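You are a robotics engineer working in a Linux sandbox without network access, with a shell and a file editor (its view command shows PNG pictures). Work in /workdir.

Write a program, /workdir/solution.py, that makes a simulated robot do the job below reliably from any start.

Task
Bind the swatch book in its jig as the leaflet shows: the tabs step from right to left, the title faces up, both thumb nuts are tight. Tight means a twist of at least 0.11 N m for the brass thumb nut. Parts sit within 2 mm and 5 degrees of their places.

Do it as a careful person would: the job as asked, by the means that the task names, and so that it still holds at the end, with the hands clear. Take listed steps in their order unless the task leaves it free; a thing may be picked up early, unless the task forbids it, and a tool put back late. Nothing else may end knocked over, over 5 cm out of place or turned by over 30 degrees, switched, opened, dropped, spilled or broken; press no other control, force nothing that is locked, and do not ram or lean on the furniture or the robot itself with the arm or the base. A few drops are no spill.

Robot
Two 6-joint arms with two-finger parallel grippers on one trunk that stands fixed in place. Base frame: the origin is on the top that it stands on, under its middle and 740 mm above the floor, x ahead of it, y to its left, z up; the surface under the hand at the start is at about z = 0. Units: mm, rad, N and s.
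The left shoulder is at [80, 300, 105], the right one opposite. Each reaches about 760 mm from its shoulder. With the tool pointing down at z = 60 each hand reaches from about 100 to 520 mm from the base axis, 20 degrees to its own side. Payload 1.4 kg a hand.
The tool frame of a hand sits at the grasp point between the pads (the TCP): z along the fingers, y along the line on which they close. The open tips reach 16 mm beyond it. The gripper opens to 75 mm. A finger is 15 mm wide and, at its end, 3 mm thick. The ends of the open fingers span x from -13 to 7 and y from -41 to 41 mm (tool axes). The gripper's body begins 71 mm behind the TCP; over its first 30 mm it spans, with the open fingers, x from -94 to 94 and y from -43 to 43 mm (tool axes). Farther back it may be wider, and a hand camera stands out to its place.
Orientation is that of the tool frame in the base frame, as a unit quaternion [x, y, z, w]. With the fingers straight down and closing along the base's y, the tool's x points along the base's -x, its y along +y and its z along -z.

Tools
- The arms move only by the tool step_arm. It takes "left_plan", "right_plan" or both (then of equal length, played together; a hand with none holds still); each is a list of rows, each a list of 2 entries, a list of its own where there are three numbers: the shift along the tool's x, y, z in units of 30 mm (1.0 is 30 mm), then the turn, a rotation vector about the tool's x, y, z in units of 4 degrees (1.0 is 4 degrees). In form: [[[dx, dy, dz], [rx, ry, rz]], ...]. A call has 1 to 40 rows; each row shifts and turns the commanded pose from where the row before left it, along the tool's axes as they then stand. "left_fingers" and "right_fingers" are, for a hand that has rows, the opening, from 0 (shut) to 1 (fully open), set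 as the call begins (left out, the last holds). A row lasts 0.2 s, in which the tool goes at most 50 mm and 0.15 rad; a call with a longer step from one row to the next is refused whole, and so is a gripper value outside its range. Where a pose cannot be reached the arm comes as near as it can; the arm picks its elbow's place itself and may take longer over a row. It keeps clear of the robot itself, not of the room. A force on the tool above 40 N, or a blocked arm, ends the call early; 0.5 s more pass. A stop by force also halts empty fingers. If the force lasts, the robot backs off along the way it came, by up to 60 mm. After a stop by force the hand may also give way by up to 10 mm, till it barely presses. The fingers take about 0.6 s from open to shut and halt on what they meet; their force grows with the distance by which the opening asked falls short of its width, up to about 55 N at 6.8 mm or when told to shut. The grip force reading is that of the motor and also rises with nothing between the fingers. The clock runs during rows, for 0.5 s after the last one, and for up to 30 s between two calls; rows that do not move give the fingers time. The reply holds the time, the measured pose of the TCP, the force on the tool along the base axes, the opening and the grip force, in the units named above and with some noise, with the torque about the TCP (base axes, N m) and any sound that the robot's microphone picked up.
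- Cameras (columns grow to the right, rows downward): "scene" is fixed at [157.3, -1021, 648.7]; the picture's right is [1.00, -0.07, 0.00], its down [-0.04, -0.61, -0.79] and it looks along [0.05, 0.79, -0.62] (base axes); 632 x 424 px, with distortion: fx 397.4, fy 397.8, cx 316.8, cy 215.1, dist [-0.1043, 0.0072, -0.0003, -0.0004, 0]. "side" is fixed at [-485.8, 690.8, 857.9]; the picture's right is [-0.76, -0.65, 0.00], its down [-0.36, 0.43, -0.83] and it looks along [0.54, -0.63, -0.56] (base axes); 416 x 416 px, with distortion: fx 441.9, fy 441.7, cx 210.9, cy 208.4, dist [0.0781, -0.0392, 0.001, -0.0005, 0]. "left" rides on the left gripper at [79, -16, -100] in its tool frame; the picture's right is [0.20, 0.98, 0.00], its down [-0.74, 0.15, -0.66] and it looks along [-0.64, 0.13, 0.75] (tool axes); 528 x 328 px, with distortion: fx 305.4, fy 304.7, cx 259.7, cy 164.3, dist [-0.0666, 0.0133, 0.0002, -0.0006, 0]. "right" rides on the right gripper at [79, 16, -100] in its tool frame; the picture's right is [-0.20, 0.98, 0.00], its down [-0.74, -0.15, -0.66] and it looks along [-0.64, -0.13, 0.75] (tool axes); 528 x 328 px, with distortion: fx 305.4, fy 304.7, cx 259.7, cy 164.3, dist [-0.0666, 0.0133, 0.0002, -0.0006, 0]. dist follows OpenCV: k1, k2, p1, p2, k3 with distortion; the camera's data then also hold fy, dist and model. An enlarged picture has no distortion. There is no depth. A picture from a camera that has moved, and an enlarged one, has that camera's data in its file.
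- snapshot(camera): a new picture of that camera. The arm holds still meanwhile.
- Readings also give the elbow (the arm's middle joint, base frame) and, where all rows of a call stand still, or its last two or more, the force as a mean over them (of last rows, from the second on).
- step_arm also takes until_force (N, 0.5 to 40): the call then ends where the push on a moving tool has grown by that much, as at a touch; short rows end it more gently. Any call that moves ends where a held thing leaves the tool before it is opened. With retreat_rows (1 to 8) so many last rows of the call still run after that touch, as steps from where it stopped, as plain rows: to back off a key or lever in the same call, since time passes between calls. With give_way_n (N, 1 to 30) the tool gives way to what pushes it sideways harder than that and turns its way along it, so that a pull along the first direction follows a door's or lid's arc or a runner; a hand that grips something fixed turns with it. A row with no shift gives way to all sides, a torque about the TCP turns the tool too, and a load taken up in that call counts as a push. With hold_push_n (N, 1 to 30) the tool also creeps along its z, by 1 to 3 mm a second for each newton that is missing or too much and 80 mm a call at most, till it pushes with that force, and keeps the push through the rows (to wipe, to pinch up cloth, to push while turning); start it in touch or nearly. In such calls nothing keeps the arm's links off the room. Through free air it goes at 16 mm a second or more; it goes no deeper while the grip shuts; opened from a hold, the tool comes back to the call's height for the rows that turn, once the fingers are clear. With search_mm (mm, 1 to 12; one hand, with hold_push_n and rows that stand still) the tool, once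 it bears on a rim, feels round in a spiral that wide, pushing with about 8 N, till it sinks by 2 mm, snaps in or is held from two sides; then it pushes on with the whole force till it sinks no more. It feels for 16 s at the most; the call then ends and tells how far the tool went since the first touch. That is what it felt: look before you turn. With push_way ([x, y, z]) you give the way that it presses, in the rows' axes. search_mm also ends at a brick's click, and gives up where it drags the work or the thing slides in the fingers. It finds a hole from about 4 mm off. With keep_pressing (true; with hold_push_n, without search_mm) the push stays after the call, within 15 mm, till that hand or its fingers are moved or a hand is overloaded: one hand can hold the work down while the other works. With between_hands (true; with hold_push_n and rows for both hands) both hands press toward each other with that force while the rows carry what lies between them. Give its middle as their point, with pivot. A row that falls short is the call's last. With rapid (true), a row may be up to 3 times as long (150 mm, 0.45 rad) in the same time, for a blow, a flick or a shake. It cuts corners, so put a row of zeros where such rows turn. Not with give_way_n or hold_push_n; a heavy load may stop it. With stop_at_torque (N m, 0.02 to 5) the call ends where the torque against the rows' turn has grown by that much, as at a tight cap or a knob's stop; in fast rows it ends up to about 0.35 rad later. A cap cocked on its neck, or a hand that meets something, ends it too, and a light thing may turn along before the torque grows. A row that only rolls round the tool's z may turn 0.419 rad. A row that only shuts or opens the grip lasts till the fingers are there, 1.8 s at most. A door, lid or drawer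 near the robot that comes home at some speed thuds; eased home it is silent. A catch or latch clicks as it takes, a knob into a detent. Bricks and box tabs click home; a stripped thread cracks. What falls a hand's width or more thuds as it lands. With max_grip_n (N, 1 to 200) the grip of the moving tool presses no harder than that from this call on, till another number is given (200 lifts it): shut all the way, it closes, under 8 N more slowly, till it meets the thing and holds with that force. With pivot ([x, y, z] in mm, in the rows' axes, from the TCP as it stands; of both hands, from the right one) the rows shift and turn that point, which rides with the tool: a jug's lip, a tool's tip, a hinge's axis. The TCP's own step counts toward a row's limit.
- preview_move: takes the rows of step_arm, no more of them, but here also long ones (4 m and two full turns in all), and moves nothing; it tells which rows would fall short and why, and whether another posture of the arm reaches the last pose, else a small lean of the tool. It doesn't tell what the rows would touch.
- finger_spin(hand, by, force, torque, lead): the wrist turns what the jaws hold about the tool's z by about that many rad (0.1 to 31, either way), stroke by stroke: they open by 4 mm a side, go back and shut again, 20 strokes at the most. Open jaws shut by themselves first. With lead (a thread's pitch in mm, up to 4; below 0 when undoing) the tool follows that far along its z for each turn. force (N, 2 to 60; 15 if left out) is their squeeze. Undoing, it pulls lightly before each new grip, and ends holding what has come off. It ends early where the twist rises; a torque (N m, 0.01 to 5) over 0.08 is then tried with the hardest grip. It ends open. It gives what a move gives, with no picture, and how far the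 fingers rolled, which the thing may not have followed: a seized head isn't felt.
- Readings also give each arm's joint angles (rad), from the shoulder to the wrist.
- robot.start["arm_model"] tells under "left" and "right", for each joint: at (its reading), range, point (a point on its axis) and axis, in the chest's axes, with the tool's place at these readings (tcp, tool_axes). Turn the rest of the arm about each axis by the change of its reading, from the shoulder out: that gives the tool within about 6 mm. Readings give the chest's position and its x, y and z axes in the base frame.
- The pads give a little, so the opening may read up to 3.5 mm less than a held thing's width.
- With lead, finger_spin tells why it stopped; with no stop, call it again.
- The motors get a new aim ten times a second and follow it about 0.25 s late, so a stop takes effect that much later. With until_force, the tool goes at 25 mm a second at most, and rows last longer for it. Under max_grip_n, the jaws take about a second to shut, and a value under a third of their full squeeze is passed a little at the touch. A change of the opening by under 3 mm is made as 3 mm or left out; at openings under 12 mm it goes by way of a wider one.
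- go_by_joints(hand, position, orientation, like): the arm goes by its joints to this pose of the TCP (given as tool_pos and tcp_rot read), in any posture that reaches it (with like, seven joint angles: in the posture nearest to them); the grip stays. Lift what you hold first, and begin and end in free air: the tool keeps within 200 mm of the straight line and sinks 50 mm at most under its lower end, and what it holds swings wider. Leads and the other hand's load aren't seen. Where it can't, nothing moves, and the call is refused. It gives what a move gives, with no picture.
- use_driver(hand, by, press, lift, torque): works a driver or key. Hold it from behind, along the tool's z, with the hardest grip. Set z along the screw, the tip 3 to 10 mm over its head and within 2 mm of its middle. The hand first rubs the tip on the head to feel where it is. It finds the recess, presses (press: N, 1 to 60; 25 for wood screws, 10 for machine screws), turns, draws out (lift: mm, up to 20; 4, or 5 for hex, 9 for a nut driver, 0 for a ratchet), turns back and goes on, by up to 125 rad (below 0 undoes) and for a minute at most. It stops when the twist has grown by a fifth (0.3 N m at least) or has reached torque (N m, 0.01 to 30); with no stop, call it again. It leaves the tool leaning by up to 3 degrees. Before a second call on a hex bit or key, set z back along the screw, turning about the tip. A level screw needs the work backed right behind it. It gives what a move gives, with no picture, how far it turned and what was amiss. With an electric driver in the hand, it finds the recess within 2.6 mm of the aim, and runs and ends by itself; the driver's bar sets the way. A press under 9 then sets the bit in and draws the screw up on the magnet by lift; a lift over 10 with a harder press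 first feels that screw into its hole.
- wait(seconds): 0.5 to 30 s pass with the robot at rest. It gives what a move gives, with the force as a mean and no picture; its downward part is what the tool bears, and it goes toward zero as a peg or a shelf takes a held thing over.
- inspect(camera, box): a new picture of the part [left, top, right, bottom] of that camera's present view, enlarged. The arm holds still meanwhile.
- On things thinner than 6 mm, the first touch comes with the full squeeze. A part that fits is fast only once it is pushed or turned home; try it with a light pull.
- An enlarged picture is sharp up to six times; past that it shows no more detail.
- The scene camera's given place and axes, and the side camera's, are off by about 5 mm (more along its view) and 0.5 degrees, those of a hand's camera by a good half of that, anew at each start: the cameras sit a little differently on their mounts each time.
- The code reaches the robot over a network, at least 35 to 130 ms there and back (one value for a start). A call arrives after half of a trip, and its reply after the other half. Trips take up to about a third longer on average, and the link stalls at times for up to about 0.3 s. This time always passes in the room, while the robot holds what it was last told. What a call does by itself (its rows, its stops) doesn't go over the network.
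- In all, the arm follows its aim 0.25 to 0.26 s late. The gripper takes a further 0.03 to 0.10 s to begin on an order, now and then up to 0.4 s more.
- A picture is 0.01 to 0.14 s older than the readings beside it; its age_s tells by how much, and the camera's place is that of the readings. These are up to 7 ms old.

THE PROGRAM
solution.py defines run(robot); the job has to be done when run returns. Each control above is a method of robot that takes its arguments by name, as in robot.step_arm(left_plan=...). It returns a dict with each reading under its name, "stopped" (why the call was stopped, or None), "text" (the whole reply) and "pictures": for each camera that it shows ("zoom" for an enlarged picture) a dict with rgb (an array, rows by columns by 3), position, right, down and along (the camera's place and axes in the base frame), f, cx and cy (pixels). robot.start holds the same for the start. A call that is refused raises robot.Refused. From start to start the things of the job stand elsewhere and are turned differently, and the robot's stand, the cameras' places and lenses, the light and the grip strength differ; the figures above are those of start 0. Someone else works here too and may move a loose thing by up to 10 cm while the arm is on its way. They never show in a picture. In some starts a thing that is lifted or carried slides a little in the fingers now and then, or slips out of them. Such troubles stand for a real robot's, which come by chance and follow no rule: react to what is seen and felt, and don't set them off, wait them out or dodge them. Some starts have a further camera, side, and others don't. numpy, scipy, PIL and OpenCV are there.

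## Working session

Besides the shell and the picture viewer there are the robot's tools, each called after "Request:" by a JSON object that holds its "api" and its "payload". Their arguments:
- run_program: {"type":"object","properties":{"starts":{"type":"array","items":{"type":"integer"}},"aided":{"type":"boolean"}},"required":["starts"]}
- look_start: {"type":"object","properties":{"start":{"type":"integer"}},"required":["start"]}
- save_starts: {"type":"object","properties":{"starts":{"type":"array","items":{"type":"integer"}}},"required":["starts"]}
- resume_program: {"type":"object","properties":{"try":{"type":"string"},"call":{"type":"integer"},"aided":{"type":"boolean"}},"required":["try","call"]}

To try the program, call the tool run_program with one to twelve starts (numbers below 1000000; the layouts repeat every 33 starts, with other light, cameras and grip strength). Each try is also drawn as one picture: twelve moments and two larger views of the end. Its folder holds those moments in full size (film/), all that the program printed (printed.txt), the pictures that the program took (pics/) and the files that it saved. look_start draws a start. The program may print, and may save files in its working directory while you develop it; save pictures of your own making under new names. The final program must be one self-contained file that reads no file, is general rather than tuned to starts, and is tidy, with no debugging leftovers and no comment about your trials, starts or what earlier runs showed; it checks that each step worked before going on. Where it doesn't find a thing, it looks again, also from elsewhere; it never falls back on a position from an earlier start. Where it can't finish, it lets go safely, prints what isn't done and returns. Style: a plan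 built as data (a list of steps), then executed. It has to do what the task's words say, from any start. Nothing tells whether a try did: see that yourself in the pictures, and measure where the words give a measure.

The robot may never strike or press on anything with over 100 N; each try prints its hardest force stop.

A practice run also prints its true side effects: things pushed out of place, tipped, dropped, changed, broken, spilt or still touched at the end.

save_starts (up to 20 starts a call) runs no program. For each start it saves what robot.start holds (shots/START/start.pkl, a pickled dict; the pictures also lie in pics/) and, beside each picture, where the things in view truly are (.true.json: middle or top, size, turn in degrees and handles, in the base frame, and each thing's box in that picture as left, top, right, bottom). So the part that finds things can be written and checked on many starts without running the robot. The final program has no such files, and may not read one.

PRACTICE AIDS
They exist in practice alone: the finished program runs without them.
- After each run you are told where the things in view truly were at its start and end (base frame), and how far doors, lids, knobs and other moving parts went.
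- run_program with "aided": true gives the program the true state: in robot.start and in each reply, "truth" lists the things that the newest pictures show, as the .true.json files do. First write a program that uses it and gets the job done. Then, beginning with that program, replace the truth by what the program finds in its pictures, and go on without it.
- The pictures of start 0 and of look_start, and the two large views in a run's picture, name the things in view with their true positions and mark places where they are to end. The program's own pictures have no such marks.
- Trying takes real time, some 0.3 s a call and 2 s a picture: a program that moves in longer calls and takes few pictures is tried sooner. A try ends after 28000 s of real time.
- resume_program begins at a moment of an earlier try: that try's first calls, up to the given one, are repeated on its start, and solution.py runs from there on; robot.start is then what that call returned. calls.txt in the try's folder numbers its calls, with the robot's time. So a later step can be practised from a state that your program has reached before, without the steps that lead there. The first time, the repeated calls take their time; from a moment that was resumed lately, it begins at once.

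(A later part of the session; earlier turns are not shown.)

```bash
cd /workdir; cat runs/027_start0/log.txt | grep -v CK | cut -c1-200
```

```text
0 first 991.6 [ 1.42 -2.94  0.8 ] q6 1.504 [-0.22 -1.54  1.88 -1.54  0.2   3.21] [3.2, -0.3, 4.3] [0.21, -0.13, 0.1] 18.4 54.5
0   hold [-0.08  0.09 -0.18 -0.15 -0.73 -0.  ] 1.00 44 18.4
1   track front cover [0.01 0.2  0.56 0.07 0.03 0.04] 0.97 66 s0 sd [1.58 2.03 1.54] [0.18 0.08 0.35] True
2 [[ 1.18 -2.93]] 48.79
2  open 993.5 [ 1.27 -2.03 -0.73] q6 1.520 [-0.13 -1.52  1.69 -1.51  0.38  1.6 ] [2.5, 1.3, 1.7] [-0.02, 0.1, 0.1] 44.4 0.1
2  back 1004.0 [-2.97  1.4  -0.74] q6 -1.393 [ 0.52  1.44 -2.28 -1.72 -0.98  1.81] [-3.6, -3.8, -1.2] [-0.1, 0.03, 0.08] 44.4 0.1
2   track first nut [-2.89 -0.92  1.17  0.32 -0.37  0.4 ] 0.93 78 s3 sd [2.23 2.17 2.05] [0.23 0.09 0.3 ] True
3    nut z 48.99
3  again 1007.3 [-0.95  2.22 -0.08] q6 -1.380 [ 0.25  1.07 -1.9  -1.5   1.33  1.33] [-3.3, -4.2, -1.7] [-0.01, 0.07, 0.05] 44.4 0.1
3  again 1010.3 [-0.53 -0.44 -0.23] q6 -1.388 [-0.61  1.53 -2.44 -1.27  1.36  1.95] [-4.4, -2.8, -1.4] [0.04, 0.08, 0.07] 44.4 0.1
3  shut 1013.7 [ 0.31 -0.83 -0.34] q6 -1.382 [-0.45  1.33 -2.33 -1.07  1.13  1.4 ] [-4.2, -2.6, -0.6] [0.02, 0.1, 0.06] 18.8 16.4
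3 stroke 0 1024.1 [ 1.62 -6.02 -1.83] q6 1.566 [ 0.62 -2.16  1.36 -1.56 -3.3   2.95] [4.7, -0.4, 2.5] [0.07, -0.06, 0.06] 18.8 16.3
3  open 1025.8 [ 0.97 -2.49 -1.18] q6 1.578 [ 0.45 -2.17  1.35 -1.55 -1.62  1.78] [4.2, 0.8, 0.2] [-0.06, 0.04, 0.08] 43.6 0.1
3  back 1036.6 [-2.7   1.67 -0.45] q6 -1.378 [ 0.49  1.63 -2.59 -1.53 -1.02  1.29] [-3.8, -3.2, -1.8] [-0.07, 0.09, 0.1] 43.6 0.1
3   track first nut [-0.04 -0.03  0.07  0.34 -0.5   0.09] 0.89 75 s1 sd [0.58 0.54 0.71] [0.2  0.08 0.26] True
4    nut z 48.98
4  again 1039.7 [ 1.35 -0.28  0.15] q6 -1.387 [-0.26  1.38 -2.27 -1.31  1.3   2.06] [-3.9, -2.1, -2.0] [0.0, 0.11, 0.05] 43.6 0.2
4  shut 1042.7 [ 0.86 -0.85 -0.64] q6 -1.381 [-0.19  1.08 -2.3  -1.36  1.29  1.38] [-4.2, -2.7, 0.3] [0.03, 0.03, 0.07] 19.2 17.2
4 stroke 1 1050.8 [ 2.88 -5.9  -1.53] q6 1.573 [-0.01 -1.81  1.29 -1.12 -1.29  2.48] [4.0, -0.5, 2.8] [0.15, -0.11, 0.12] 19.2 15.7
4  open 1052.4 [ 3.18 -5.91 -1.52] q6 1.578 [ 0.04 -1.81  1.29 -1.12 -1.28  1.91] [3.1, 1.8, 0.8] [-0.09, 0.05, 0.05] 44.0 0.0
4  back 1063.2 [-3.28  1.56 -1.15] q6 -1.381 [ 0.36  1.75 -3.03 -1.38 -1.04  1.82] [-4.0, -4.3, -0.1] [-0.1, 0.06, 0.07] 44.0 0.0
4   track first nut [ 0.1   0.92 -0.6   0.22 -0.28  0.09] 0.95 80 s6 sd [0.52 0.49 0.66] [0.19 0.07 0.25] True
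5    nut z 48.3
5  again 1066.4 [ 0.85 -0.14  0.74] q6 -1.381 [-0.39  1.65 -2.52 -1.47  1.33  1.78] [-3.7, -2.9, -1.8] [0.05, 0.12, 0.07] 44.0 0.1
5  shut 1069.4 [ 1.12 -0.51  1.2 ] q6 -1.370 [-0.43  1.25 -2.   -1.85  0.98  0.7 ] [-5.1, -2.6, 0.6] [0.02, 0.02, 0.08] 19.2 16.5
5 stroke 2 1082.2 [ 1.76 -5.55  0.24] q6 1.574 [ 0.37 -1.89  1.91 -2.45 -3.41  2.35] [4.8, -0.4, 3.6] [-0.05, -0.06, 0.11] 19.2 16.7
5  open 1083.8 [ 1.57 -2.39  0.43] q6 1.584 [ 0.38 -1.96  1.78 -2.17 -1.77  1.3 ] [4.0, 1.1, 1.0] [-0.09, 0.07, 0.07] 44.0 0.1
5  back 1094.6 [-2.14  1.25  0.21] q6 -1.379 [ 0.65  1.75 -2.56 -1.88 -1.16  1.5 ] [-3.9, -3.1, -1.5] [-0.13, 0.05, 0.07] 44.0 0.0
5   track first nut [-0.02  0.2  -0.1   0.19 -0.27  0.08] 0.95 80 s1 sd [0.52 0.5  0.66] [0.19 0.07 0.26] True
6    nut z 48.15
6  again 1097.8 [ 1.04 -0.61 -0.55] q6 -1.382 [-0.23  1.   -2.14 -1.56  1.28  1.67] [-4.7, -2.3, -0.9] [0.0, 0.08, 0.08] 44.0 0.0
6  shut 1101.0 [ 0.91 -1.49 -1.06] q6 -1.377 [-0.06  0.82 -2.19 -1.57  1.16  1.15] [-4.8, -2.4, 0.0] [-0.03, 0.09, 0.06] 18.8 16.2
6 stroke 3 1111.4 [ 1.3  -4.64 -1.62] q6 1.573 [ 0.25 -2.33  1.48 -1.69 -3.04  2.31] [4.7, -1.2, 1.8] [0.09, -0.1, 0.07] 18.8 16.8
6  open 1113.0 [ 1.04 -2.4  -1.13] q6 1.578 [ 0.53 -2.54  1.61 -1.77 -1.48  1.86] [3.0, 1.0, 0.6] [-0.08, 0.05, 0.06] 43.6 0.0
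6  back 1123.6 [-2.19  1.2   0.69] q6 -1.382 [ 0.69  1.46 -2.15 -2.1  -1.1   1.72] [-2.9, -3.0, -1.1] [-0.09, 0.04, 0.07] 43.6 0.0
6   track first nut [-0.13 -0.18 -0.63  0.18 -0.2   0.18] 0.94 79 s2 sd [0.5  0.48 0.65] [0.19 0.07 0.25] True
7    nut z 47.6
7  again 1126.8 [-0.45 -1.83  1.09] q6 -1.384 [-0.22  1.72 -2.12 -2.09  1.25  1.88] [-4.6, -2.0, -1.5] [0.0, 0.11, 0.07] 43.6 0.0
7  again 1130.0 [-1.15 -0.82  0.2 ] q6 -1.388 [ 0.93  1.53 -2.08 -2.14  1.06  2.4 ] [-3.4, -3.5, -1.7] [0.02, 0.08, 0.06] 43.6 0.1
7  shut 1133.0 [-0.78 -0.46  0.13] q6 -1.379 [ 0.94  1.25 -1.83 -2.04  1.07  1.5 ] [-3.2, -3.5, -0.1] [-0.01, 0.07, 0.04] 18.8 17.0
7 stroke 4 1145.6 [ 1.52 -5.61 -0.77] q6 1.566 [ 0.75 -1.98  1.73 -1.91 -2.9   3.53] [4.1, -0.6, 2.2] [0.05, -0.11, 0.12] 18.8 16.0
7  open 1147.2 [ 1.41 -2.74 -0.07] q6 1.581 [ 0.82 -1.96  1.71 -1.88 -1.31  1.99] [2.6, 1.7, 1.6] [-0.08, 0.09, 0.07] 43.6 0.2
7  back 1157.8 [-1.73 -0.7   0.59] q6 -1.381 [ 0.71  1.31 -1.74 -2.54  0.96  2.09] [-4.3, -3.0, -1.6] [-0.02, 0.12, 0.09] 43.6 0.0
7   track first nut [ 0.67 -0.04 -0.42  0.11 -0.29  0.02] 0.92 77 s2 sd [0.52 0.5  0.67] [0.19 0.07 0.26] True
8    nut z 47.3
8  again 1161.2 [-2.17 -2.74 -0.13] q6 -1.379 [-0.09  1.71 -2.23 -2.2  -1.42  1.91] [-4.0, -3.2, -1.9] [-0.09, 0.03, 0.12] 43.6 0.2
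8  again 1164.4 [-1.52  0.   -0.06] q6 -1.381 [ 1.06  1.27 -1.79 -2.18 -1.33  1.9 ] [-3.0, -5.3, -1.6] [-0.08, -0.01, 0.07] 43.6 0.0
8  again 1167.6 [-1.6  -1.45  0.76] q6 -1.381 [ 1.09  1.86 -2.12 -2.05  1.12  1.85] [-4.5, -3.3, -1.2] [0.01, 0.07, 0.11] 43.6 0.0
8  shut 1170.8 [-0.31 -0.7   0.64] q6 -1.381 [ 1.05  1.52 -1.85 -1.74  0.97  1.83] [-2.9, -2.1, 0.3] [-0.02, 0.09, 0.01] 19.2 16.1
8 stroke 5 1183.9 [ 1.57 -3.87 -0.33] q6 1.567 [ 0.49 -2.26  2.19 -2.12 -2.37  3.1 ] [3.1, -0.5, 2.2] [0.04, -0.09, 0.11] 18.8 16.5
8  open 1185.5 [ 1.23 -2.83  0.13] q6 1.569 [ 0.56 -2.2   2.2  -2.2  -1.68  2.92] [3.1, 2.8, 1.1] [-0.06, 0.05, 0.08] 43.6 0.0
8  back 1196.1 [-1.95 -0.3   0.34] q6 -1.381 [ 1.21  1.56 -1.71 -2.43 -1.11  1.87] [-1.8, -2.8, -0.9] [-0.07, 0.07, 0.05] 43.6 0.2
8   track first nut [-0.01 -0.53 -0.42  0.08 -0.19  0.1 ] 0.93 78 s2 sd [0.51 0.49 0.66] [0.2  0.07 0.26] True
9    nut z 47.01
9  again 1199.4 [-2.65 -2.61  0.51] q6 -1.385 [ 1.15  2.34 -2.44 -2.28  1.06  2.19] [-3.7, -4.0, -1.7] [-0.03, 0.13, 0.04] 43.6 0.1
9  again 1202.9 [-2.12 -1.58 -0.35] q6 -1.379 [ 1.21  2.08 -2.4  -2.16 -1.61  1.88] [-3.9, -4.2, -1.5] [-0.1, 0.05, 0.09] 43.6 0.2
9  again 1206.1 [-1.58 -0.82  0.56] q6 -1.382 [ 1.24  2.42 -2.43 -2.03 -1.41  2.  ] [-2.8, -3.5, -1.2] [-0.09, -0.02, 0.06] 43.6 0.0
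9  shut 1209.3 [-0.69 -0.36  0.07] q6 -1.376 [ 1.14  2.05 -2.3  -1.63 -1.66  1.36] [-2.2, -3.1, -1.2] [-0.06, 0.07, 0.07] 19.2 16.4
9 stroke 6 1217.5 [ 2.08 -4.43 -0.09] q6 1.565 [ 1.08 -1.49  1.59 -1.66 -1.93  3.35] [4.5, 0.1, 2.1] [0.12, -0.09, 0.09] 19.2 16.1
9  open 1219.1 [ 2.4  -4.08 -0.06] q6 1.576 [ 0.95 -1.56  1.68 -1.76 -1.98  2.3 ] [3.6, 1.5, -0.1] [-0.06, 0.06, 0.05] 44.0 0.1
9  back 1229.7 [-1.57 -0.92 -0.15] q6 -1.381 [ 1.36  1.53 -1.69 -2.75 -1.29  1.92] [-3.2, -3.3, -1.2] [-0.08, 0.04, 0.08] 44.0 0.0
9        crept [0.29 0.11 0.28]
9   track first nut [-0.14  0.02 -0.49  0.09 -0.04  0.08] 0.98 82 s1 sd [0.51 0.49 0.66] [0.2  0.07 0.26] True
10    nut z 46.57
10  again 1233.1 [-2.13 -3.25  0.69] q6 -1.387 [ 1.48  2.51 -2.44 -2.38  1.08  2.5 ] [-3.7, -4.0, -1.5] [0.0, 0.14, 0.1] 44.0 0.0
10  again 1236.5 [-1.94 -1.58  0.31] q6 -1.377 [ 1.29  2.23 -2.14 -2.4  -1.57  1.84] [-3.4, -3.7, -2.1] [-0.08, 0.03, 0.07] 44.0 0.1
10  again 1239.7 [-2.23 -1.88  0.11] q6 -1.386 [ 1.28  2.43 -2.36 -2.39 -1.58  2.43] [-3.5, -3.0, -0.4] [-0.1, -0.01, 0.07] 44.0 0.0
10  shut 1242.9 [-0.5  -0.15  0.43] q6 -1.378 [ 1.17  2.33 -2.1  -1.64 -1.59  1.6 ] [-4.0, -3.6, -0.1] [0.04, -0.06, 0.07] 19.2 16.6
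10 stroke 7 1251.1 [ 2.11 -4.    0.04] q6 1.571 [ 1.1  -1.26  1.47 -1.54 -1.69  3.08] [3.7, 0.4, 1.9] [0.1, -0.03, 0.09] 19.2 16.3
10  open 1252.7 [ 2.44 -4.01  0.01] q6 1.578 [ 1.11 -1.3   1.5  -1.57 -1.73  2.37] [3.0, 1.5, 0.8] [-0.06, 0.05, 0.06] 44.0 0.0
10  back 1263.4 [-3.6  -2.14 -0.42] q6 -1.381 [ 1.32  2.54 -2.63 -2.58 -1.21  2.17] [-2.6, -4.4, -1.6] [-0.08, 0.06, 0.06] 44.0 0.0
10   track first nut [-0.09  0.11 -0.35  0.04 -0.11  0.06] 0.95 80 s1 sd [0.53 0.51 0.67] [0.21 0.07 0.26] True
11    nut z 46.25
11  again 1266.9 [ 0.44 -1.61  1.  ] q6 -1.386 [ 1.48  2.03 -1.77 -2.47  0.94  2.61] [-5.0, -3.0, -0.6] [0.02, 0.07, 0.03] 44.0 0.0
11  again 1270.3 [-1.27 -1.31  0.29] q6 -1.377 [ 1.3   1.73 -1.51 -2.52 -1.66  1.96] [-3.7, -2.2, -1.0] [-0.1, -0.01, 0.09] 44.0 0.0
11  again 1273.8 [-2.33 -1.71  0.19] q6 -1.377 [ 1.26  1.98 -1.73 -2.38 -1.54  1.62] [-3.9, -3.3, -0.8] [-0.09, 0.0, 0.09] 44.0 0.1
11  shut 1277.0 [-0.81 -0.66  0.54] q6 -1.378 [ 1.26  2.05 -1.63 -1.82 -1.59  1.74] [-3.2, -3.1, 0.2] [-0.08, 0.01, 0.06] 18.8 16.2
11 stroke 8 1286.0 [ 1.9  -4.18  0.08] q6 1.566 [ 1.01 -1.54  1.88 -1.65 -1.87  3.07] [4.6, -0.6, 3.0] [0.09, -0.09, 0.1] 18.8 16.5
11  open 1287.6 [ 2.07 -3.98 -0.01] q6 1.574 [ 1.02 -1.57  1.86 -1.67 -1.79  2.26] [4.4, 1.4, 0.1] [-0.11, 0.04, 0.09] 43.6 0.2
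11  back 1298.2 [-4.43 -2.58 -0.29] q6 -1.379 [ 1.2   2.36 -2.25 -2.73 -1.31  1.5 ] [-3.8, -3.7, -2.2] [-0.12, 0.06, 0.05] 43.6 0.0
11   track first nut [ 0.04 -0.35 -0.44  0.02 -0.1   0.06] 0.94 79 s1 sd [0.5  0.48 0.65] [0.21 0.07 0.26] True
12    nut z 45.93
12  again 1301.6 [-1.21 -2.31  1.31] q6 -1.382 [ 1.25  2.25 -1.7  -2.75  0.85  1.63] [-4.0, -3.0, -1.4] [0.0, 0.08, 0.07] 43.6 0.0
12  again 1304.8 [-2.83 -2.63 -0.37] q6 -1.393 [ 1.39  2.13 -1.92 -2.88 -1.53  2.73] [-4.8, -3.4, -2.0] [-0.12, 0.06, 0.11] 43.6 0.2
12  again 1308.0 [-4.09 -3.4  -0.44] q6 -1.385 [ 1.38  2.57 -2.52 -2.76 -1.5   2.62] [-3.4, -3.7, -2.2] [-0.06, 0.03, 0.08] 43.6 0.1
12  shut 1311.0 [-0.6  -0.9   0.58] q6 -1.377 [ 1.38  2.31 -1.8  -1.82 -1.59  1.87] [-2.9, -3.0, 0.1] [-0.09, 0.0, 0.04] 18.8 16.0
12 stroke 9 1319.2 [ 2.34 -4.58  0.24] q6 1.573 [ 1.22 -2.05  2.38 -2.52 -1.87  3.06] [4.3, -0.1, 2.5] [0.12, -0.07, 0.06] 18.8 15.9
12  open 1320.8 [ 1.67 -4.44  0.67] q6 1.583 [ 1.04 -1.39  1.94 -2.48 -1.94  2.1 ] [4.2, 0.4, 0.9] [-0.05, 0.06, 0.07] 43.6 0.1
12  back 1331.4 [-3.69 -2.    0.65] q6 -1.378 [ 1.23  2.5  -2.1  -3.16 -1.26  2.08] [-4.1, -3.9, -0.9] [-0.11, 0.09, 0.06] 43.6 0.0
12   track first nut [ 0.34  0.12 -0.58  0.06 -0.06 -0.  ] 0.93 78 s2 sd [0.51 0.49 0.66] [0.21 0.07 0.26] True
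13    nut z 45.45
13  again 1335.0 [-2.97 -3.1   0.29] q6 -1.377 [ 1.26  2.39 -2.09 -3.    1.07  1.71] [-4.0, -4.1, -1.4] [0.0, 0.09, 0.07] 43.6 0.1
13  again 1338.2 [-3.57 -2.47 -0.14] q6 -1.384 [ 1.28  2.6  -2.38 -2.8  -1.41  2.09] [-3.7, -4.4, -1.4] [-0.09, 0.05, 0.09] 43.6 0.0
13  again 1341.2 [-3.79 -2.49 -0.24] q6 -1.380 [ 1.24  2.94 -2.8  -2.54 -1.41  1.84] [-3.5, -3.3, -1.7] [-0.08, 0.02, 0.09] 43.6 0.2
13  shut 1344.2 [-0.5   0.04  0.12] q6 -1.375 [ 1.17  2.58 -2.27 -1.45 -1.52  1.34] [-4.1, -3.5, 0.2] [-0.07, -0.02, 0.02] 19.2 16.6
13 stroke 10 1354.8 [ 2.33 -3.62  0.41] q6 1.561 [ 1.03 -1.49  1.87 -1.85 -1.61  3.68] [3.6, -0.2, 0.2] [0.11, -0.06, 0.17] 18.8 16.6
13  open 1356.4 [ 2.72 -3.43  0.47] q6 1.574 [ 1.06 -1.42  1.82 -1.87 -1.54  2.34] [4.8, 1.4, 2.0] [-0.08, 0.01, 0.08] 43.6 0.2
13  back 1367.0 [-1.97 -2.03  0.73] q6 -1.388 [ 1.65  2.41 -1.93 -3.25 -1.22  2.48] [-3.2, -3.2, -0.6] [-0.08, 0.06, 0.06] 43.6 0.0
13   track first nut [ 0.03  0.6  -0.48  0.12 -0.03 -0.04] 0.93 78 s3 sd [0.52 0.5  0.67] [0.21 0.07 0.26] True
14    nut z 44.94
14  again 1370.6 [-1.94 -3.85  0.87] q6 -1.379 [ 1.71  2.82 -2.2  -2.78  1.04  2.04] [-3.9, -3.7, -2.0] [0.0, 0.05, 0.07] 43.6 0.0
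14  again 1374.0 [-2.15 -2.58  0.14] q6 -1.379 [ 1.61  2.52 -1.97 -2.76 -1.49  1.8 ] [-3.8, -3.2, -0.7] [-0.08, 0.01, 0.11] 43.6 0.0
14  again 1377.2 [-2.77 -3.28  0.19] q6 -1.384 [ 1.74  2.89 -2.27 -2.73 -1.4   2.12] [-3.9, -3.7, -1.2] [-0.1, 0.01, 0.08] 43.6 0.0
14  shut 1380.2 [-0.51 -1.63 -0.13] q6 -1.379 [ 1.71  2.26 -1.77 -2.06 -1.48  1.68] [-3.7, -3.1, 0.2] [-0.03, -0.08, 0.05] 19.2 16.7
14 TEXT right ['stopped in row 31 (right hand): the held thing left the tool; the commanded pose is now the measured one'] [0.3  0.04 2.03 1.11 1.6  1.27] [ 0.31 -0.03  2.1   1.1   1.53  1.6 ]
14 the right arm was stopped: stopped in row 31 (right hand): the held thing left the tool; the commanded pose is now the measured one 1392.7 [ 11.36 -14.74  -1.07] q6 1.270 None [0.7, -0.1, -0.4] [0.
```

```bash
cd /workdir && ls src && cat mk.sh && wc -l src/* && cat src/p1*.py src/p2*.py
```

```text
dbg.py
e10.py
e11.py
e12.py
e13.py
e14.py
e15.py
e16.py
e17.py
e6.py
e7.py
e8.py
e9.py
p1.py
p2.py
p3.py
p4.py
p5.py
p6.py
p7.py
p8.py
cd /workdir/src; cat p1.py p2.py p3.py p4.py p5.py p6.py p7.py p8.py dbg.py $1 > ../solution.py; python3 -m py_compile ../solution.py
   37 src/dbg.py
   29 src/e10.py
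   30 src/e11.py
   29 src/e12.py
   27 src/e13.py
   15 src/e14.py
   19 src/e15.py
   14 src/e16.py
   30 src/e17.py
   52 src/e6.py
   68 src/e7.py
    9 src/e8.py
   14 src/e9.py
  136 src/p1.py
  257 src/p2.py
  192 src/p3.py
  167 src/p4.py
  167 src/p5.py
   56 src/p6.py
  205 src/p7.py
   19 src/p8.py
 1572 total
"""Bind the swatch book: nine boards, the front cover, two washers and two thumb nuts go on the jig's posts.

Lengths are in mm and angles in rad. A pose is a 4 x 4 matrix. The frame of a part lies in the middle of its
underside; a board's x runs along it and its y points to the edge with the holes, as do the jig's.
"""
from collections import namedtuple

import cv2
import numpy as np
from scipy.spatial.transform import Rotation

# ---------------------------------------------------------------- geometry

DEG = np.pi / 180


def turn(vector):
    return cv2.Rodrigues(np.array(vector, float))[0]


def turn_vector(matrix):
    return Rotation.from_matrix(matrix).as_rotvec()


def pose(axes, position):
    result = np.eye(4)
    result[:3, :3], result[:3, 3] = axes, position
    return result


def shift(x=0.0, y=0.0, z=0.0, yaw=0.0):
    return pose(turn([0, 0, yaw]), (x, y, z))


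def nudge(six):
    """The pose of a small shift and turn, given as six numbers."""
    return pose(turn(six[3:]), six[:3])


def offset(place):
    return np.r_[place[:3, 3], turn_vector(place[:3, :3])]


def inv(place):
    return pose(place[:3, :3].T, -place[:3, :3].T @ place[:3, 3])


def carry(place, points):
    return np.asarray(points, float) @ place[:3, :3].T + place[:3, 3]


def yaw_of(place):
    return np.arctan2(place[1, 0], place[0, 0])


def levelled(place, z=None):
    return shift(place[0, 3], place[1, 3], place[2, 3] if z is None else z, yaw_of(place))


def lean_of(place):
    return np.arccos(np.clip(place[2, 2], -1, 1))


def apart(one, other):
    return np.linalg.norm(one[:2, 3] - other[:2, 3])


def unit(vectors):
    return vectors / (np.linalg.norm(vectors, axis=-1, keepdims=True) + 1e-12)


def box_corners(low, high):
    return np.array([(x, y, z) for x in (low[0], high[0]) for y in (low[1], high[1]) for z in (low[2], high[2])], float)


class Chain:
    """The kinematics of one arm, in the joint angles that it reads."""

    JOINTS = [0, 1, 3, 4, 5, 6]

    def __init__(self, start, side):
        model = start['arm_model'][side]
        chest = pose(np.array(start['chest axes']).T, start['chest position'])
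        self.zero = np.array(model['at'])[self.JOINTS]
        self.limits = np.array(model['range'])[self.JOINTS].T
        self.points = carry(chest, np.array(model['point'])[self.JOINTS])
        self.axes = unit(np.array(model['axis'])[self.JOINTS] @ chest[:3, :3].T)
        self.tool = chest @ pose(Rotation.from_matrix(np.array(model['tool_axes']).T).as_matrix(), model['tcp'])
        self.foot = self.points[0, :2]

    def motion(self, q):
        """The tool's pose, and how it shifts and turns with each joint."""
        axes, points, place = np.empty((6, 3)), np.empty((6, 3)), np.eye(4)
        for i in range(6):
            axes[i], points[i] = place[:3, :3] @ self.axes[i], carry(place, self.points[i])
            bend = turn(self.axes[i] * (q[i] - self.zero[i]))
            place = place @ pose(bend, self.points[i] - bend @ self.points[i])
        place = place @ self.tool
        return place, np.vstack([np.cross(axes, place[:3, 3] - points).T, axes.T])

    def forward(self, q):
        return self.motion(q)[0]

    def inverse(self, targets):
        """The joint angles, elbow up, for one pose of the tool or for many; NaN where the arm is too short."""
        def flat(vectors, outward):
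            return (vectors[..., :2] * outward).sum(-1) + 1j * vectors[..., 2]

        def angles(tool):
            centre = (tool @ np.r_[wrist, 1])[..., :3] - (*self.foot, 0)
            outward = unit(centre[..., :2])
            across = np.stack([-outward[..., 1], outward[..., 0], 0 * outward[..., 0]], -1)
            x, z = tool[..., :3, 0], tool[..., :3, 2]
            swing = unit(np.cross(across, z))
            return (flat(centre, outward), np.arctan2(outward[..., 1], outward[..., 0]), np.angle(-flat(swing, outward)),
                    np.arcsin((z * across).sum(-1)), np.arctan2((x * np.cross(z, swing)).sum(-1), (x * swing).sum(-1)))

        wrist = carry(inv(self.tool), self.points[5] + self.axes[5] * ((self.points[4] - self.points[5]) @ self.axes[5]))
        centre0, *home = angles(self.tool)
        centre, *wanted = angles(targets)
        bearing, pitch, sway, roll = (new - old for new, old in zip(wanted, home))
        shoulder, elbow, hand = flat(self.points[1:4] - (*self.foot, 0), np.array([np.cos(home[0]), np.sin(home[0])]))
        span = centre + (hand - centre0) * np.exp(1j * pitch) - shoulder
        upper, fore = abs(elbow - shoulder), abs(hand - elbow)
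        with np.errstate(invalid='ignore'):
            arm = upper * np.exp(1j * (np.angle(span) + np.arccos((upper ** 2 + abs(span) ** 2 - fore ** 2) / (2 * upper * abs(span)))))
            first, second = np.angle(arm / (elbow - shoulder)), np.angle((span - arm) / (hand - elbow))
        signs = np.sign([self.axes[0, 2], 1, 1, 1, self.axes[4] @ np.cross(self.axes[1], self.tool[:3, 2]), self.axes[5] @ self.tool[:3, 2]])
        q = self.zero + signs * np.stack([bearing, -first, first - second, second - pitch, -sway, roll], -1)
        return (q + np.pi) % (2 * np.pi) - np.pi

    def slack(self, q):
        """How far the joints are from their nearest limit."""
        return np.nan_to_num(np.minimum(q - self.limits[0], self.limits[1] - q).min(-1), nan=-1.0)


# ---------------------------------------------------------------- shapes

BOARD = np.array([150.0, 44.0, 3.0])
HOLES = np.array([[-40.0, 10.0, 0.0], [40.0, 10.0, 0.0]])
HOLE_RADIUS = 3.25
TAB_WIDTH, TAB_DEPTH, TAB_PITCH = 16.0, 12.0, 16.75
WASHER = np.array([22.0, 22.0, 4.0])
NUT = np.array([20.0, 20.0, 12.0])
POSTS = np.array([[-40.0, 16.0, 51.5], [40.0, 16.0, 51.5]])
BACK_COVER_TOP = 10.5
SLAT_TOP = 12.0
FINGER_END = 16.0


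def layer(count):
    """The height of the stack with so many boards on the back cover."""
    return BACK_COVER_TOP + count * BOARD[2]


def line(start, end, count, trim=0.06):
    """Points on an edge, each with the edge's direction there."""
    start, end = np.array(start, float), np.array(end, float)
    along = np.linspace(trim, 1 - trim, count)[:, None]
    return np.c_[start + along * (end - start), np.tile(unit(end - start), (count, 1))]


def arc(centre, radius, count, middle=0.0, span=2 * np.pi):
    angle = middle + span * ((np.arange(count) + 0.5) / count - 0.5)
    cos, sin, zero = np.cos(angle), np.sin(angle), np.zeros(count)
    return np.c_[np.array(centre, float) + radius * np.c_[cos, sin, zero], -sin, cos, zero]


def rim(low, high, eye, step):
    """The outline of a flat box: the top edge of each side, or its bottom edge where the eye sees that side."""
    corners = np.array([(low[0], low[1]), (high[0], low[1]), (high[0], high[1]), (low[0], high[1])], float)
    edges = []
    for start, end in zip(corners, np.roll(corners, -1, 0)):
        way = end - start
        z = low[2] if (eye[:2] - start) @ (way[1], -way[0]) > 0 else high[2]
        length = np.linalg.norm(way)
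        edges.append(line((*start, z), (*end, z), max(2, int(length / step)), 2.5 / length))
    return np.vstack(edges)


def tab_box(tab):
    return (tab - TAB_WIDTH / 2, -BOARD[1] / 2 - TAB_DEPTH, 0), (tab + TAB_WIDTH / 2, -BOARD[1] / 2, BOARD[2])


def plain_outline(eye):
    """What all boards have in common."""
    return np.vstack([rim(BOARD * (-0.5, -0.5, 0), BOARD * (0.5, 0.5, 1), eye, 4)]
                     + [arc(hole + (0, 0, BOARD[2]), HOLE_RADIUS, 16) for hole in HOLES])


def board_outline(tab):
    """A board with its tab at that x, or with None the front cover and its title."""
    def outline(eye):
        if tab is None:
            body = rim(BOARD * (-0.5, -0.5, 0), BOARD * (0.5, 0.5, 1), eye, 4)
            body = body[(body[:, 1] > -21.9) | (np.abs(body[:, 0]) > 58)]
            mark = rim((-55.4, -20.85, BOARD[2]), (55.4, -2.6, BOARD[2]), eye, 3)
        else:
            body = plain_outline(eye)
            body = body[(body[:, 1] > -21.9) | (np.abs(body[:, 0] - tab) > TAB_WIDTH / 2 + 1.5)]
            mark = rim(*tab_box(tab), eye, 3)
            mark = mark[mark[:, 1] < -22.1]
        return np.vstack([body, mark])
    return outline


def washer_outline(eye):
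    return np.vstack([arc((0, 0, WASHER[2]), WASHER[0] / 2, 40), arc((0, 0, WASHER[2]), 2.9, 20)])


def nut_outline(eye):
    """The nut's silhouette, through the middle of its knurl."""
    facing = np.arctan2(eye[1], eye[0])
    flank = 9.95 * unit(np.cross((0, 0, 1), eye))
    return np.vstack([arc((0, 0, 0), 9.65, 36, facing, 2.8), arc((0, 0, 9.6), 9.65, 36, facing + np.pi, 2.8),
                      line(flank, flank + (0, 0, 9.6), 6, 0.15), line(-flank, -flank + (0, 0, 9.6), 6, 0.15)])


def post_outline(eye):
    """The silhouette of a post's end."""
    flank = 2.5 * unit(np.cross((0, 0, 1), eye))
    return np.vstack([arc((0, 0, 49.6), 2.5, 16, np.arctan2(eye[1], eye[0]) + np.pi, 3)]
                     + [line(side + (0, 0, 45), side + (0, 0, 49.4), 8) for side in (flank, -flank)])


def unhidden(edges, eye, low, high):
    """The edge points that a box does not hide from the eye."""
    sight = eye - edges[:, :3]
    sight[np.abs(sight) < 1e-9] = 1e-9
    first, second = (low - edges[:, :3]) / sight, (high - edges[:, :3]) / sight
    enters, leaves = np.minimum(first, second).max(1), np.maximum(first, second).min(1)
    return edges[(leaves <= np.maximum(enters, 0)) | (enters >= 1)]


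def jig_outline(tabs):
    """The parts of the jig that show beside a stack of boards with these tabs."""
    def outline(eye):
        edges = [rim((-95, -45, 8), (95, 45, 8), eye, 5)]
        for post, end in zip(POSTS, (-1, 1)):
            block = rim((75.5, -24, 10.6), (87.6, 24, 10.6), eye, 3)
            edges.append(block[block[:, 0] > 75.6] * (end, 1, 1, end, 1, 1))
            block = rim((40, 28.5, 10.6), (70, 40.5, 10.6), eye, 3)
            edges += [block[block[:, 1] > 28.6] * (end, side, 1, end, side, 1) for side in (-1, 1)]
            across = 2.5 * unit(np.cross((0, 0, 1), eye - post))
            edges += [line(post * (1, 1, 0) + (0, 0, 12) + flank, post - (0, 0, 3) + flank, 16) for flank in (across, -across)]
        edges = np.vstack(edges)
        boxes = [((-75, -16, 0), (75, 28, layer(len(tabs))))] if tabs else []
        boxes += [tab_box(tab) + np.array((0, 6, layer(k))) for k, tab in enumerate(tabs) if tab is not None]
        for low, high in boxes:
            edges = unhidden(edges, eye, np.add(low, (-1.2, -1.2, 0)), np.add(high, (1.2, 1.2, 0.5)))
        return edges
    return outline


def finger_outline(gap):
    """The ends of both fingers in the tool's frame."""
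    one = np.vstack([line((5.83, 2.97, 14), (5.97, 5.69, -2), 12, 0), line((2, 0, 16.26), (-5, 0, 16.26), 6, 0),
                     line((-8.02, 0, 14), (-26.69, 0, -10), 12, 0), line((5.78, 1.4, 16), (5.78, 2.2, 16), 4, 0)])
    one[:, 1] += gap / 2
    return lambda eye: np.vstack([one, one * (1, -1, 1, 1, -1, 1)])


def finger_solids(gap):
    """Convex pieces, in the tool's frame, that cover the fingers and the gripper's body."""
    end = np.array([(6, 0, 16.3), (6, 3, 16), (-7, 0, 16.3), (-7, 3, 16), (6, 0, -3), (6, 6, -3), (-21, 0, -3)], float)
    root = np.array([(6, 0, -3), (6, 6, -3), (-21, 0, -3), (-62, 0, -55), (6, 0, -62), (6, 24, -60), (6, 21, -49),
                     (-62, 14, -62)], float)
    pieces = [(piece + (0, gap / 2, 0)) * (1, side, 1) for piece in (end, root) for side in (-1, 1)]
    return pieces + [box_corners((-90, -45, -75), (8, 45, -68))]


# ---------------------------------------------------------------- pictures and edge fitting

Fit = namedtuple('Fit', 'place change prior spread share count')


def variances(*sigmas):
    return np.diag(np.square(sigmas))


def camera_of(picture):
    return pose(Rotation.from_matrix(np.c_[picture['right'], picture['down'], picture['along']]).as_matrix(), picture['position'])


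class View:
    """One picture with its lens, and a mask of what the hand hides in it."""

    def __init__(self, picture, arm):
        self.arm, self.q = arm, arm.q
        self.image = np.asarray(picture['rgb'], np.float32)
        self.size = np.array(self.image.shape[1::-1])
        self.focal = np.array([picture['f'], picture.get('fy', picture['f'])], float)
        self.centre = np.array([picture['cx'], picture['cy']], float)
        self.lens = np.array(picture.get('dist', np.zeros(5)), float)
        self.hidden = np.zeros(self.image.shape[:2], np.uint8)
        self.yellowness = np.dstack([30 * np.log((self.image[..., 0] + 25) / (self.image[..., 2] + 25))] * 3)

    @property
    def camera(self):
        return self.arm.tool_at(self.q) @ self.arm.mount

    def project(self, points):
        depth = np.maximum(points[..., 2], 1.0)
        x, y = points[..., 0] / depth, points[..., 1] / depth
        square = x * x + y * y
        k1, k2, p1, p2, k3 = self.lens
        bounded = np.minimum(square, 1.5)
        gain = 1 + bounded * (k1 + bounded * (k2 + bounded * k3))
        return self.centre + self.focal * np.stack([x * gain + 2 * p1 * x * y + p2 * (bounded + 2 * np.minimum(x * x, 1.5)),
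                                                    y * gain + 2 * p2 * x * y + p1 * (bounded + 2 * np.minimum(y * y, 1.5))], -1)

    def ground(self, pixels, z):
        """The points at that height of the room that the pixels show."""
        lens = np.array([[self.focal[0], 0, self.centre[0]], [0, self.focal[1], self.centre[1]], [0, 0, 1]])
        flat = cv2.undistortPoints(np.reshape(pixels, (-1, 1, 2)).astype(float), lens, self.lens)[:, 0]
        camera = self.camera
        rays = np.c_[flat, np.ones(len(flat))] @ camera[:3, :3].T
        return camera[:3, 3] + rays * (z - camera[2, 3]) / np.minimum(rays[:, 2:], -0.05)

    def pixels(self, points):
        """Where points of the room show."""
        return self.project(carry(inv(self.camera), points))

    def sample(self, pixels, image=None):
        pixels = np.atleast_3d(pixels.T).T.astype(np.float32)
        return cv2.remap(self.image if image is None else image, pixels[..., 0], pixels[..., 1], cv2.INTER_LINEAR,
                         borderMode=cv2.BORDER_REPLICATE)

    def shows(self, pixels):
        inside = ((pixels > 2) & (pixels < self.size - 3)).all(-1)
        return inside & (self.sample(pixels, self.hidden).reshape(inside.shape) == 0)

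    def hide(self, solids, margin=1.2):
        """Mask convex solids, given by their corners in the camera's frame, with a margin in mm."""
        for corners in solids:
            hull = cv2.convexHull(np.round(np.clip(self.project(corners), -8000, 8000)).astype(np.int32))
            width = 2 + margin * self.focal[0] / max(corners[:, 2].mean(), 100)
            cv2.fillConvexPoly(self.hidden, hull, 255)
            cv2.polylines(self.hidden, [hull], True, 255, int(2 * width))

    def edges_across(self, image, pixels, normals, reach):
        """Along each normal, where the colour steps and how strongly."""
        steps = np.arange(-np.ceil(reach) - 3, np.ceil(reach) + 3.01, 0.5)
        track = pixels[:, None] + steps[None, :, None] * normals[:, None]
        aside = np.c_[-normals[:, 1], normals[:, 0]][:, None]
        profile = sum(self.sample(track + k * aside, image) for k in (-1, 0, 1)) / 3
        taps = np.arange(-4, 5)
        kernel = taps * np.exp(-taps ** 2 / 4.0)
        slope = np.linalg.norm(cv2.filter2D(profile, -1, (2 * kernel / (kernel @ taps)).astype(np.float32)[None]), axis=2)
        before, here, after = slope[:, 5:-7], slope[:, 6:-6], slope[:, 7:-5]
        peak = (here > before) & (here >= after) & (here > 2.5)
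        where = steps[6:-6] + 0.25 * (before - after) / np.minimum(before - 2 * here + after, -1e-6)
        return np.where(peak, where, 1e3), np.where(peak, here, 0)


def fit_outline(view, expected, outline, reaches, doubt, start=None):
    """Move a thing's pose in the camera's frame till its outline lies on the edges that a view shows.

    reaches: how far, in mm, the edges are sought in each round. doubt: the covariance of the expected pose, along
    and about the thing's axes. The result has the new pose, its covariance, and the share and count of the
    outline's visible points that found their edge.
    """
    place, prior = expected if start is None else start, np.linalg.inv(doubt)
    image = view.yellowness if outline in (nut_outline, post_outline) else view.image
    for reach in reaches:
        edges = outline(inv(place)[:3, 3])
        edges = edges[view.shows(view.project(carry(place, edges[:, :3])))]
        if len(edges) < 6:
            return Fit(expected, np.zeros(6), doubt, doubt, 0.0, 0)
        model = edges[:, :3]
        points = carry(place, model)
        pixels = view.project(points)
        way = unit(view.project(points + 0.1 * edges[:, 3:] @ place[:3, :3].T) - pixels)
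        normals = np.c_[-way[:, 1], way[:, 0]]
        scale = view.focal[0] / max(np.median(points[:, 2]), 50)
        wide = max(1.5, reach * scale)
        where, strengths = view.edges_across(image, pixels, normals, wide)
        for _ in range(3):
            points = carry(place, model)
            miss = where - ((view.project(points) - pixels) * normals).sum(1)[:, None]
            best = np.arange(len(miss)), np.argmax(np.minimum(strengths, 15) * np.exp(-2 * (miss / wide) ** 2), 1)
            miss = miss[best]
            weight = np.maximum(0, 1 - (miss / wide) ** 2) ** 2 * np.minimum(strengths[best] / 8, 1)
            weight /= 0.6 ** 2 + (0.2 * scale) ** 2 + (0.1 * wide) ** 2
            slope = normals * view.focal / points[:, 2:]
            slope = np.c_[slope, -(slope * points[:, :2]).sum(1) / points[:, 2]] @ place[:3, :3]
            jacobian = np.c_[slope, np.cross(model, slope)]
            weight_sum = prior + jacobian.T @ (jacobian * weight[:, None])
            pull = jacobian.T @ (weight * np.clip(miss, -wide, wide)) - prior @ offset(inv(expected) @ place)
            place = place @ nudge(np.linalg.solve(weight_sum, pull))
    found = int((np.abs(miss) < max(0.7, 0.3 * scale)).sum())
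    return Fit(place, offset(inv(expected) @ place), doubt, np.linalg.inv(weight_sum), found / len(miss), found)
```

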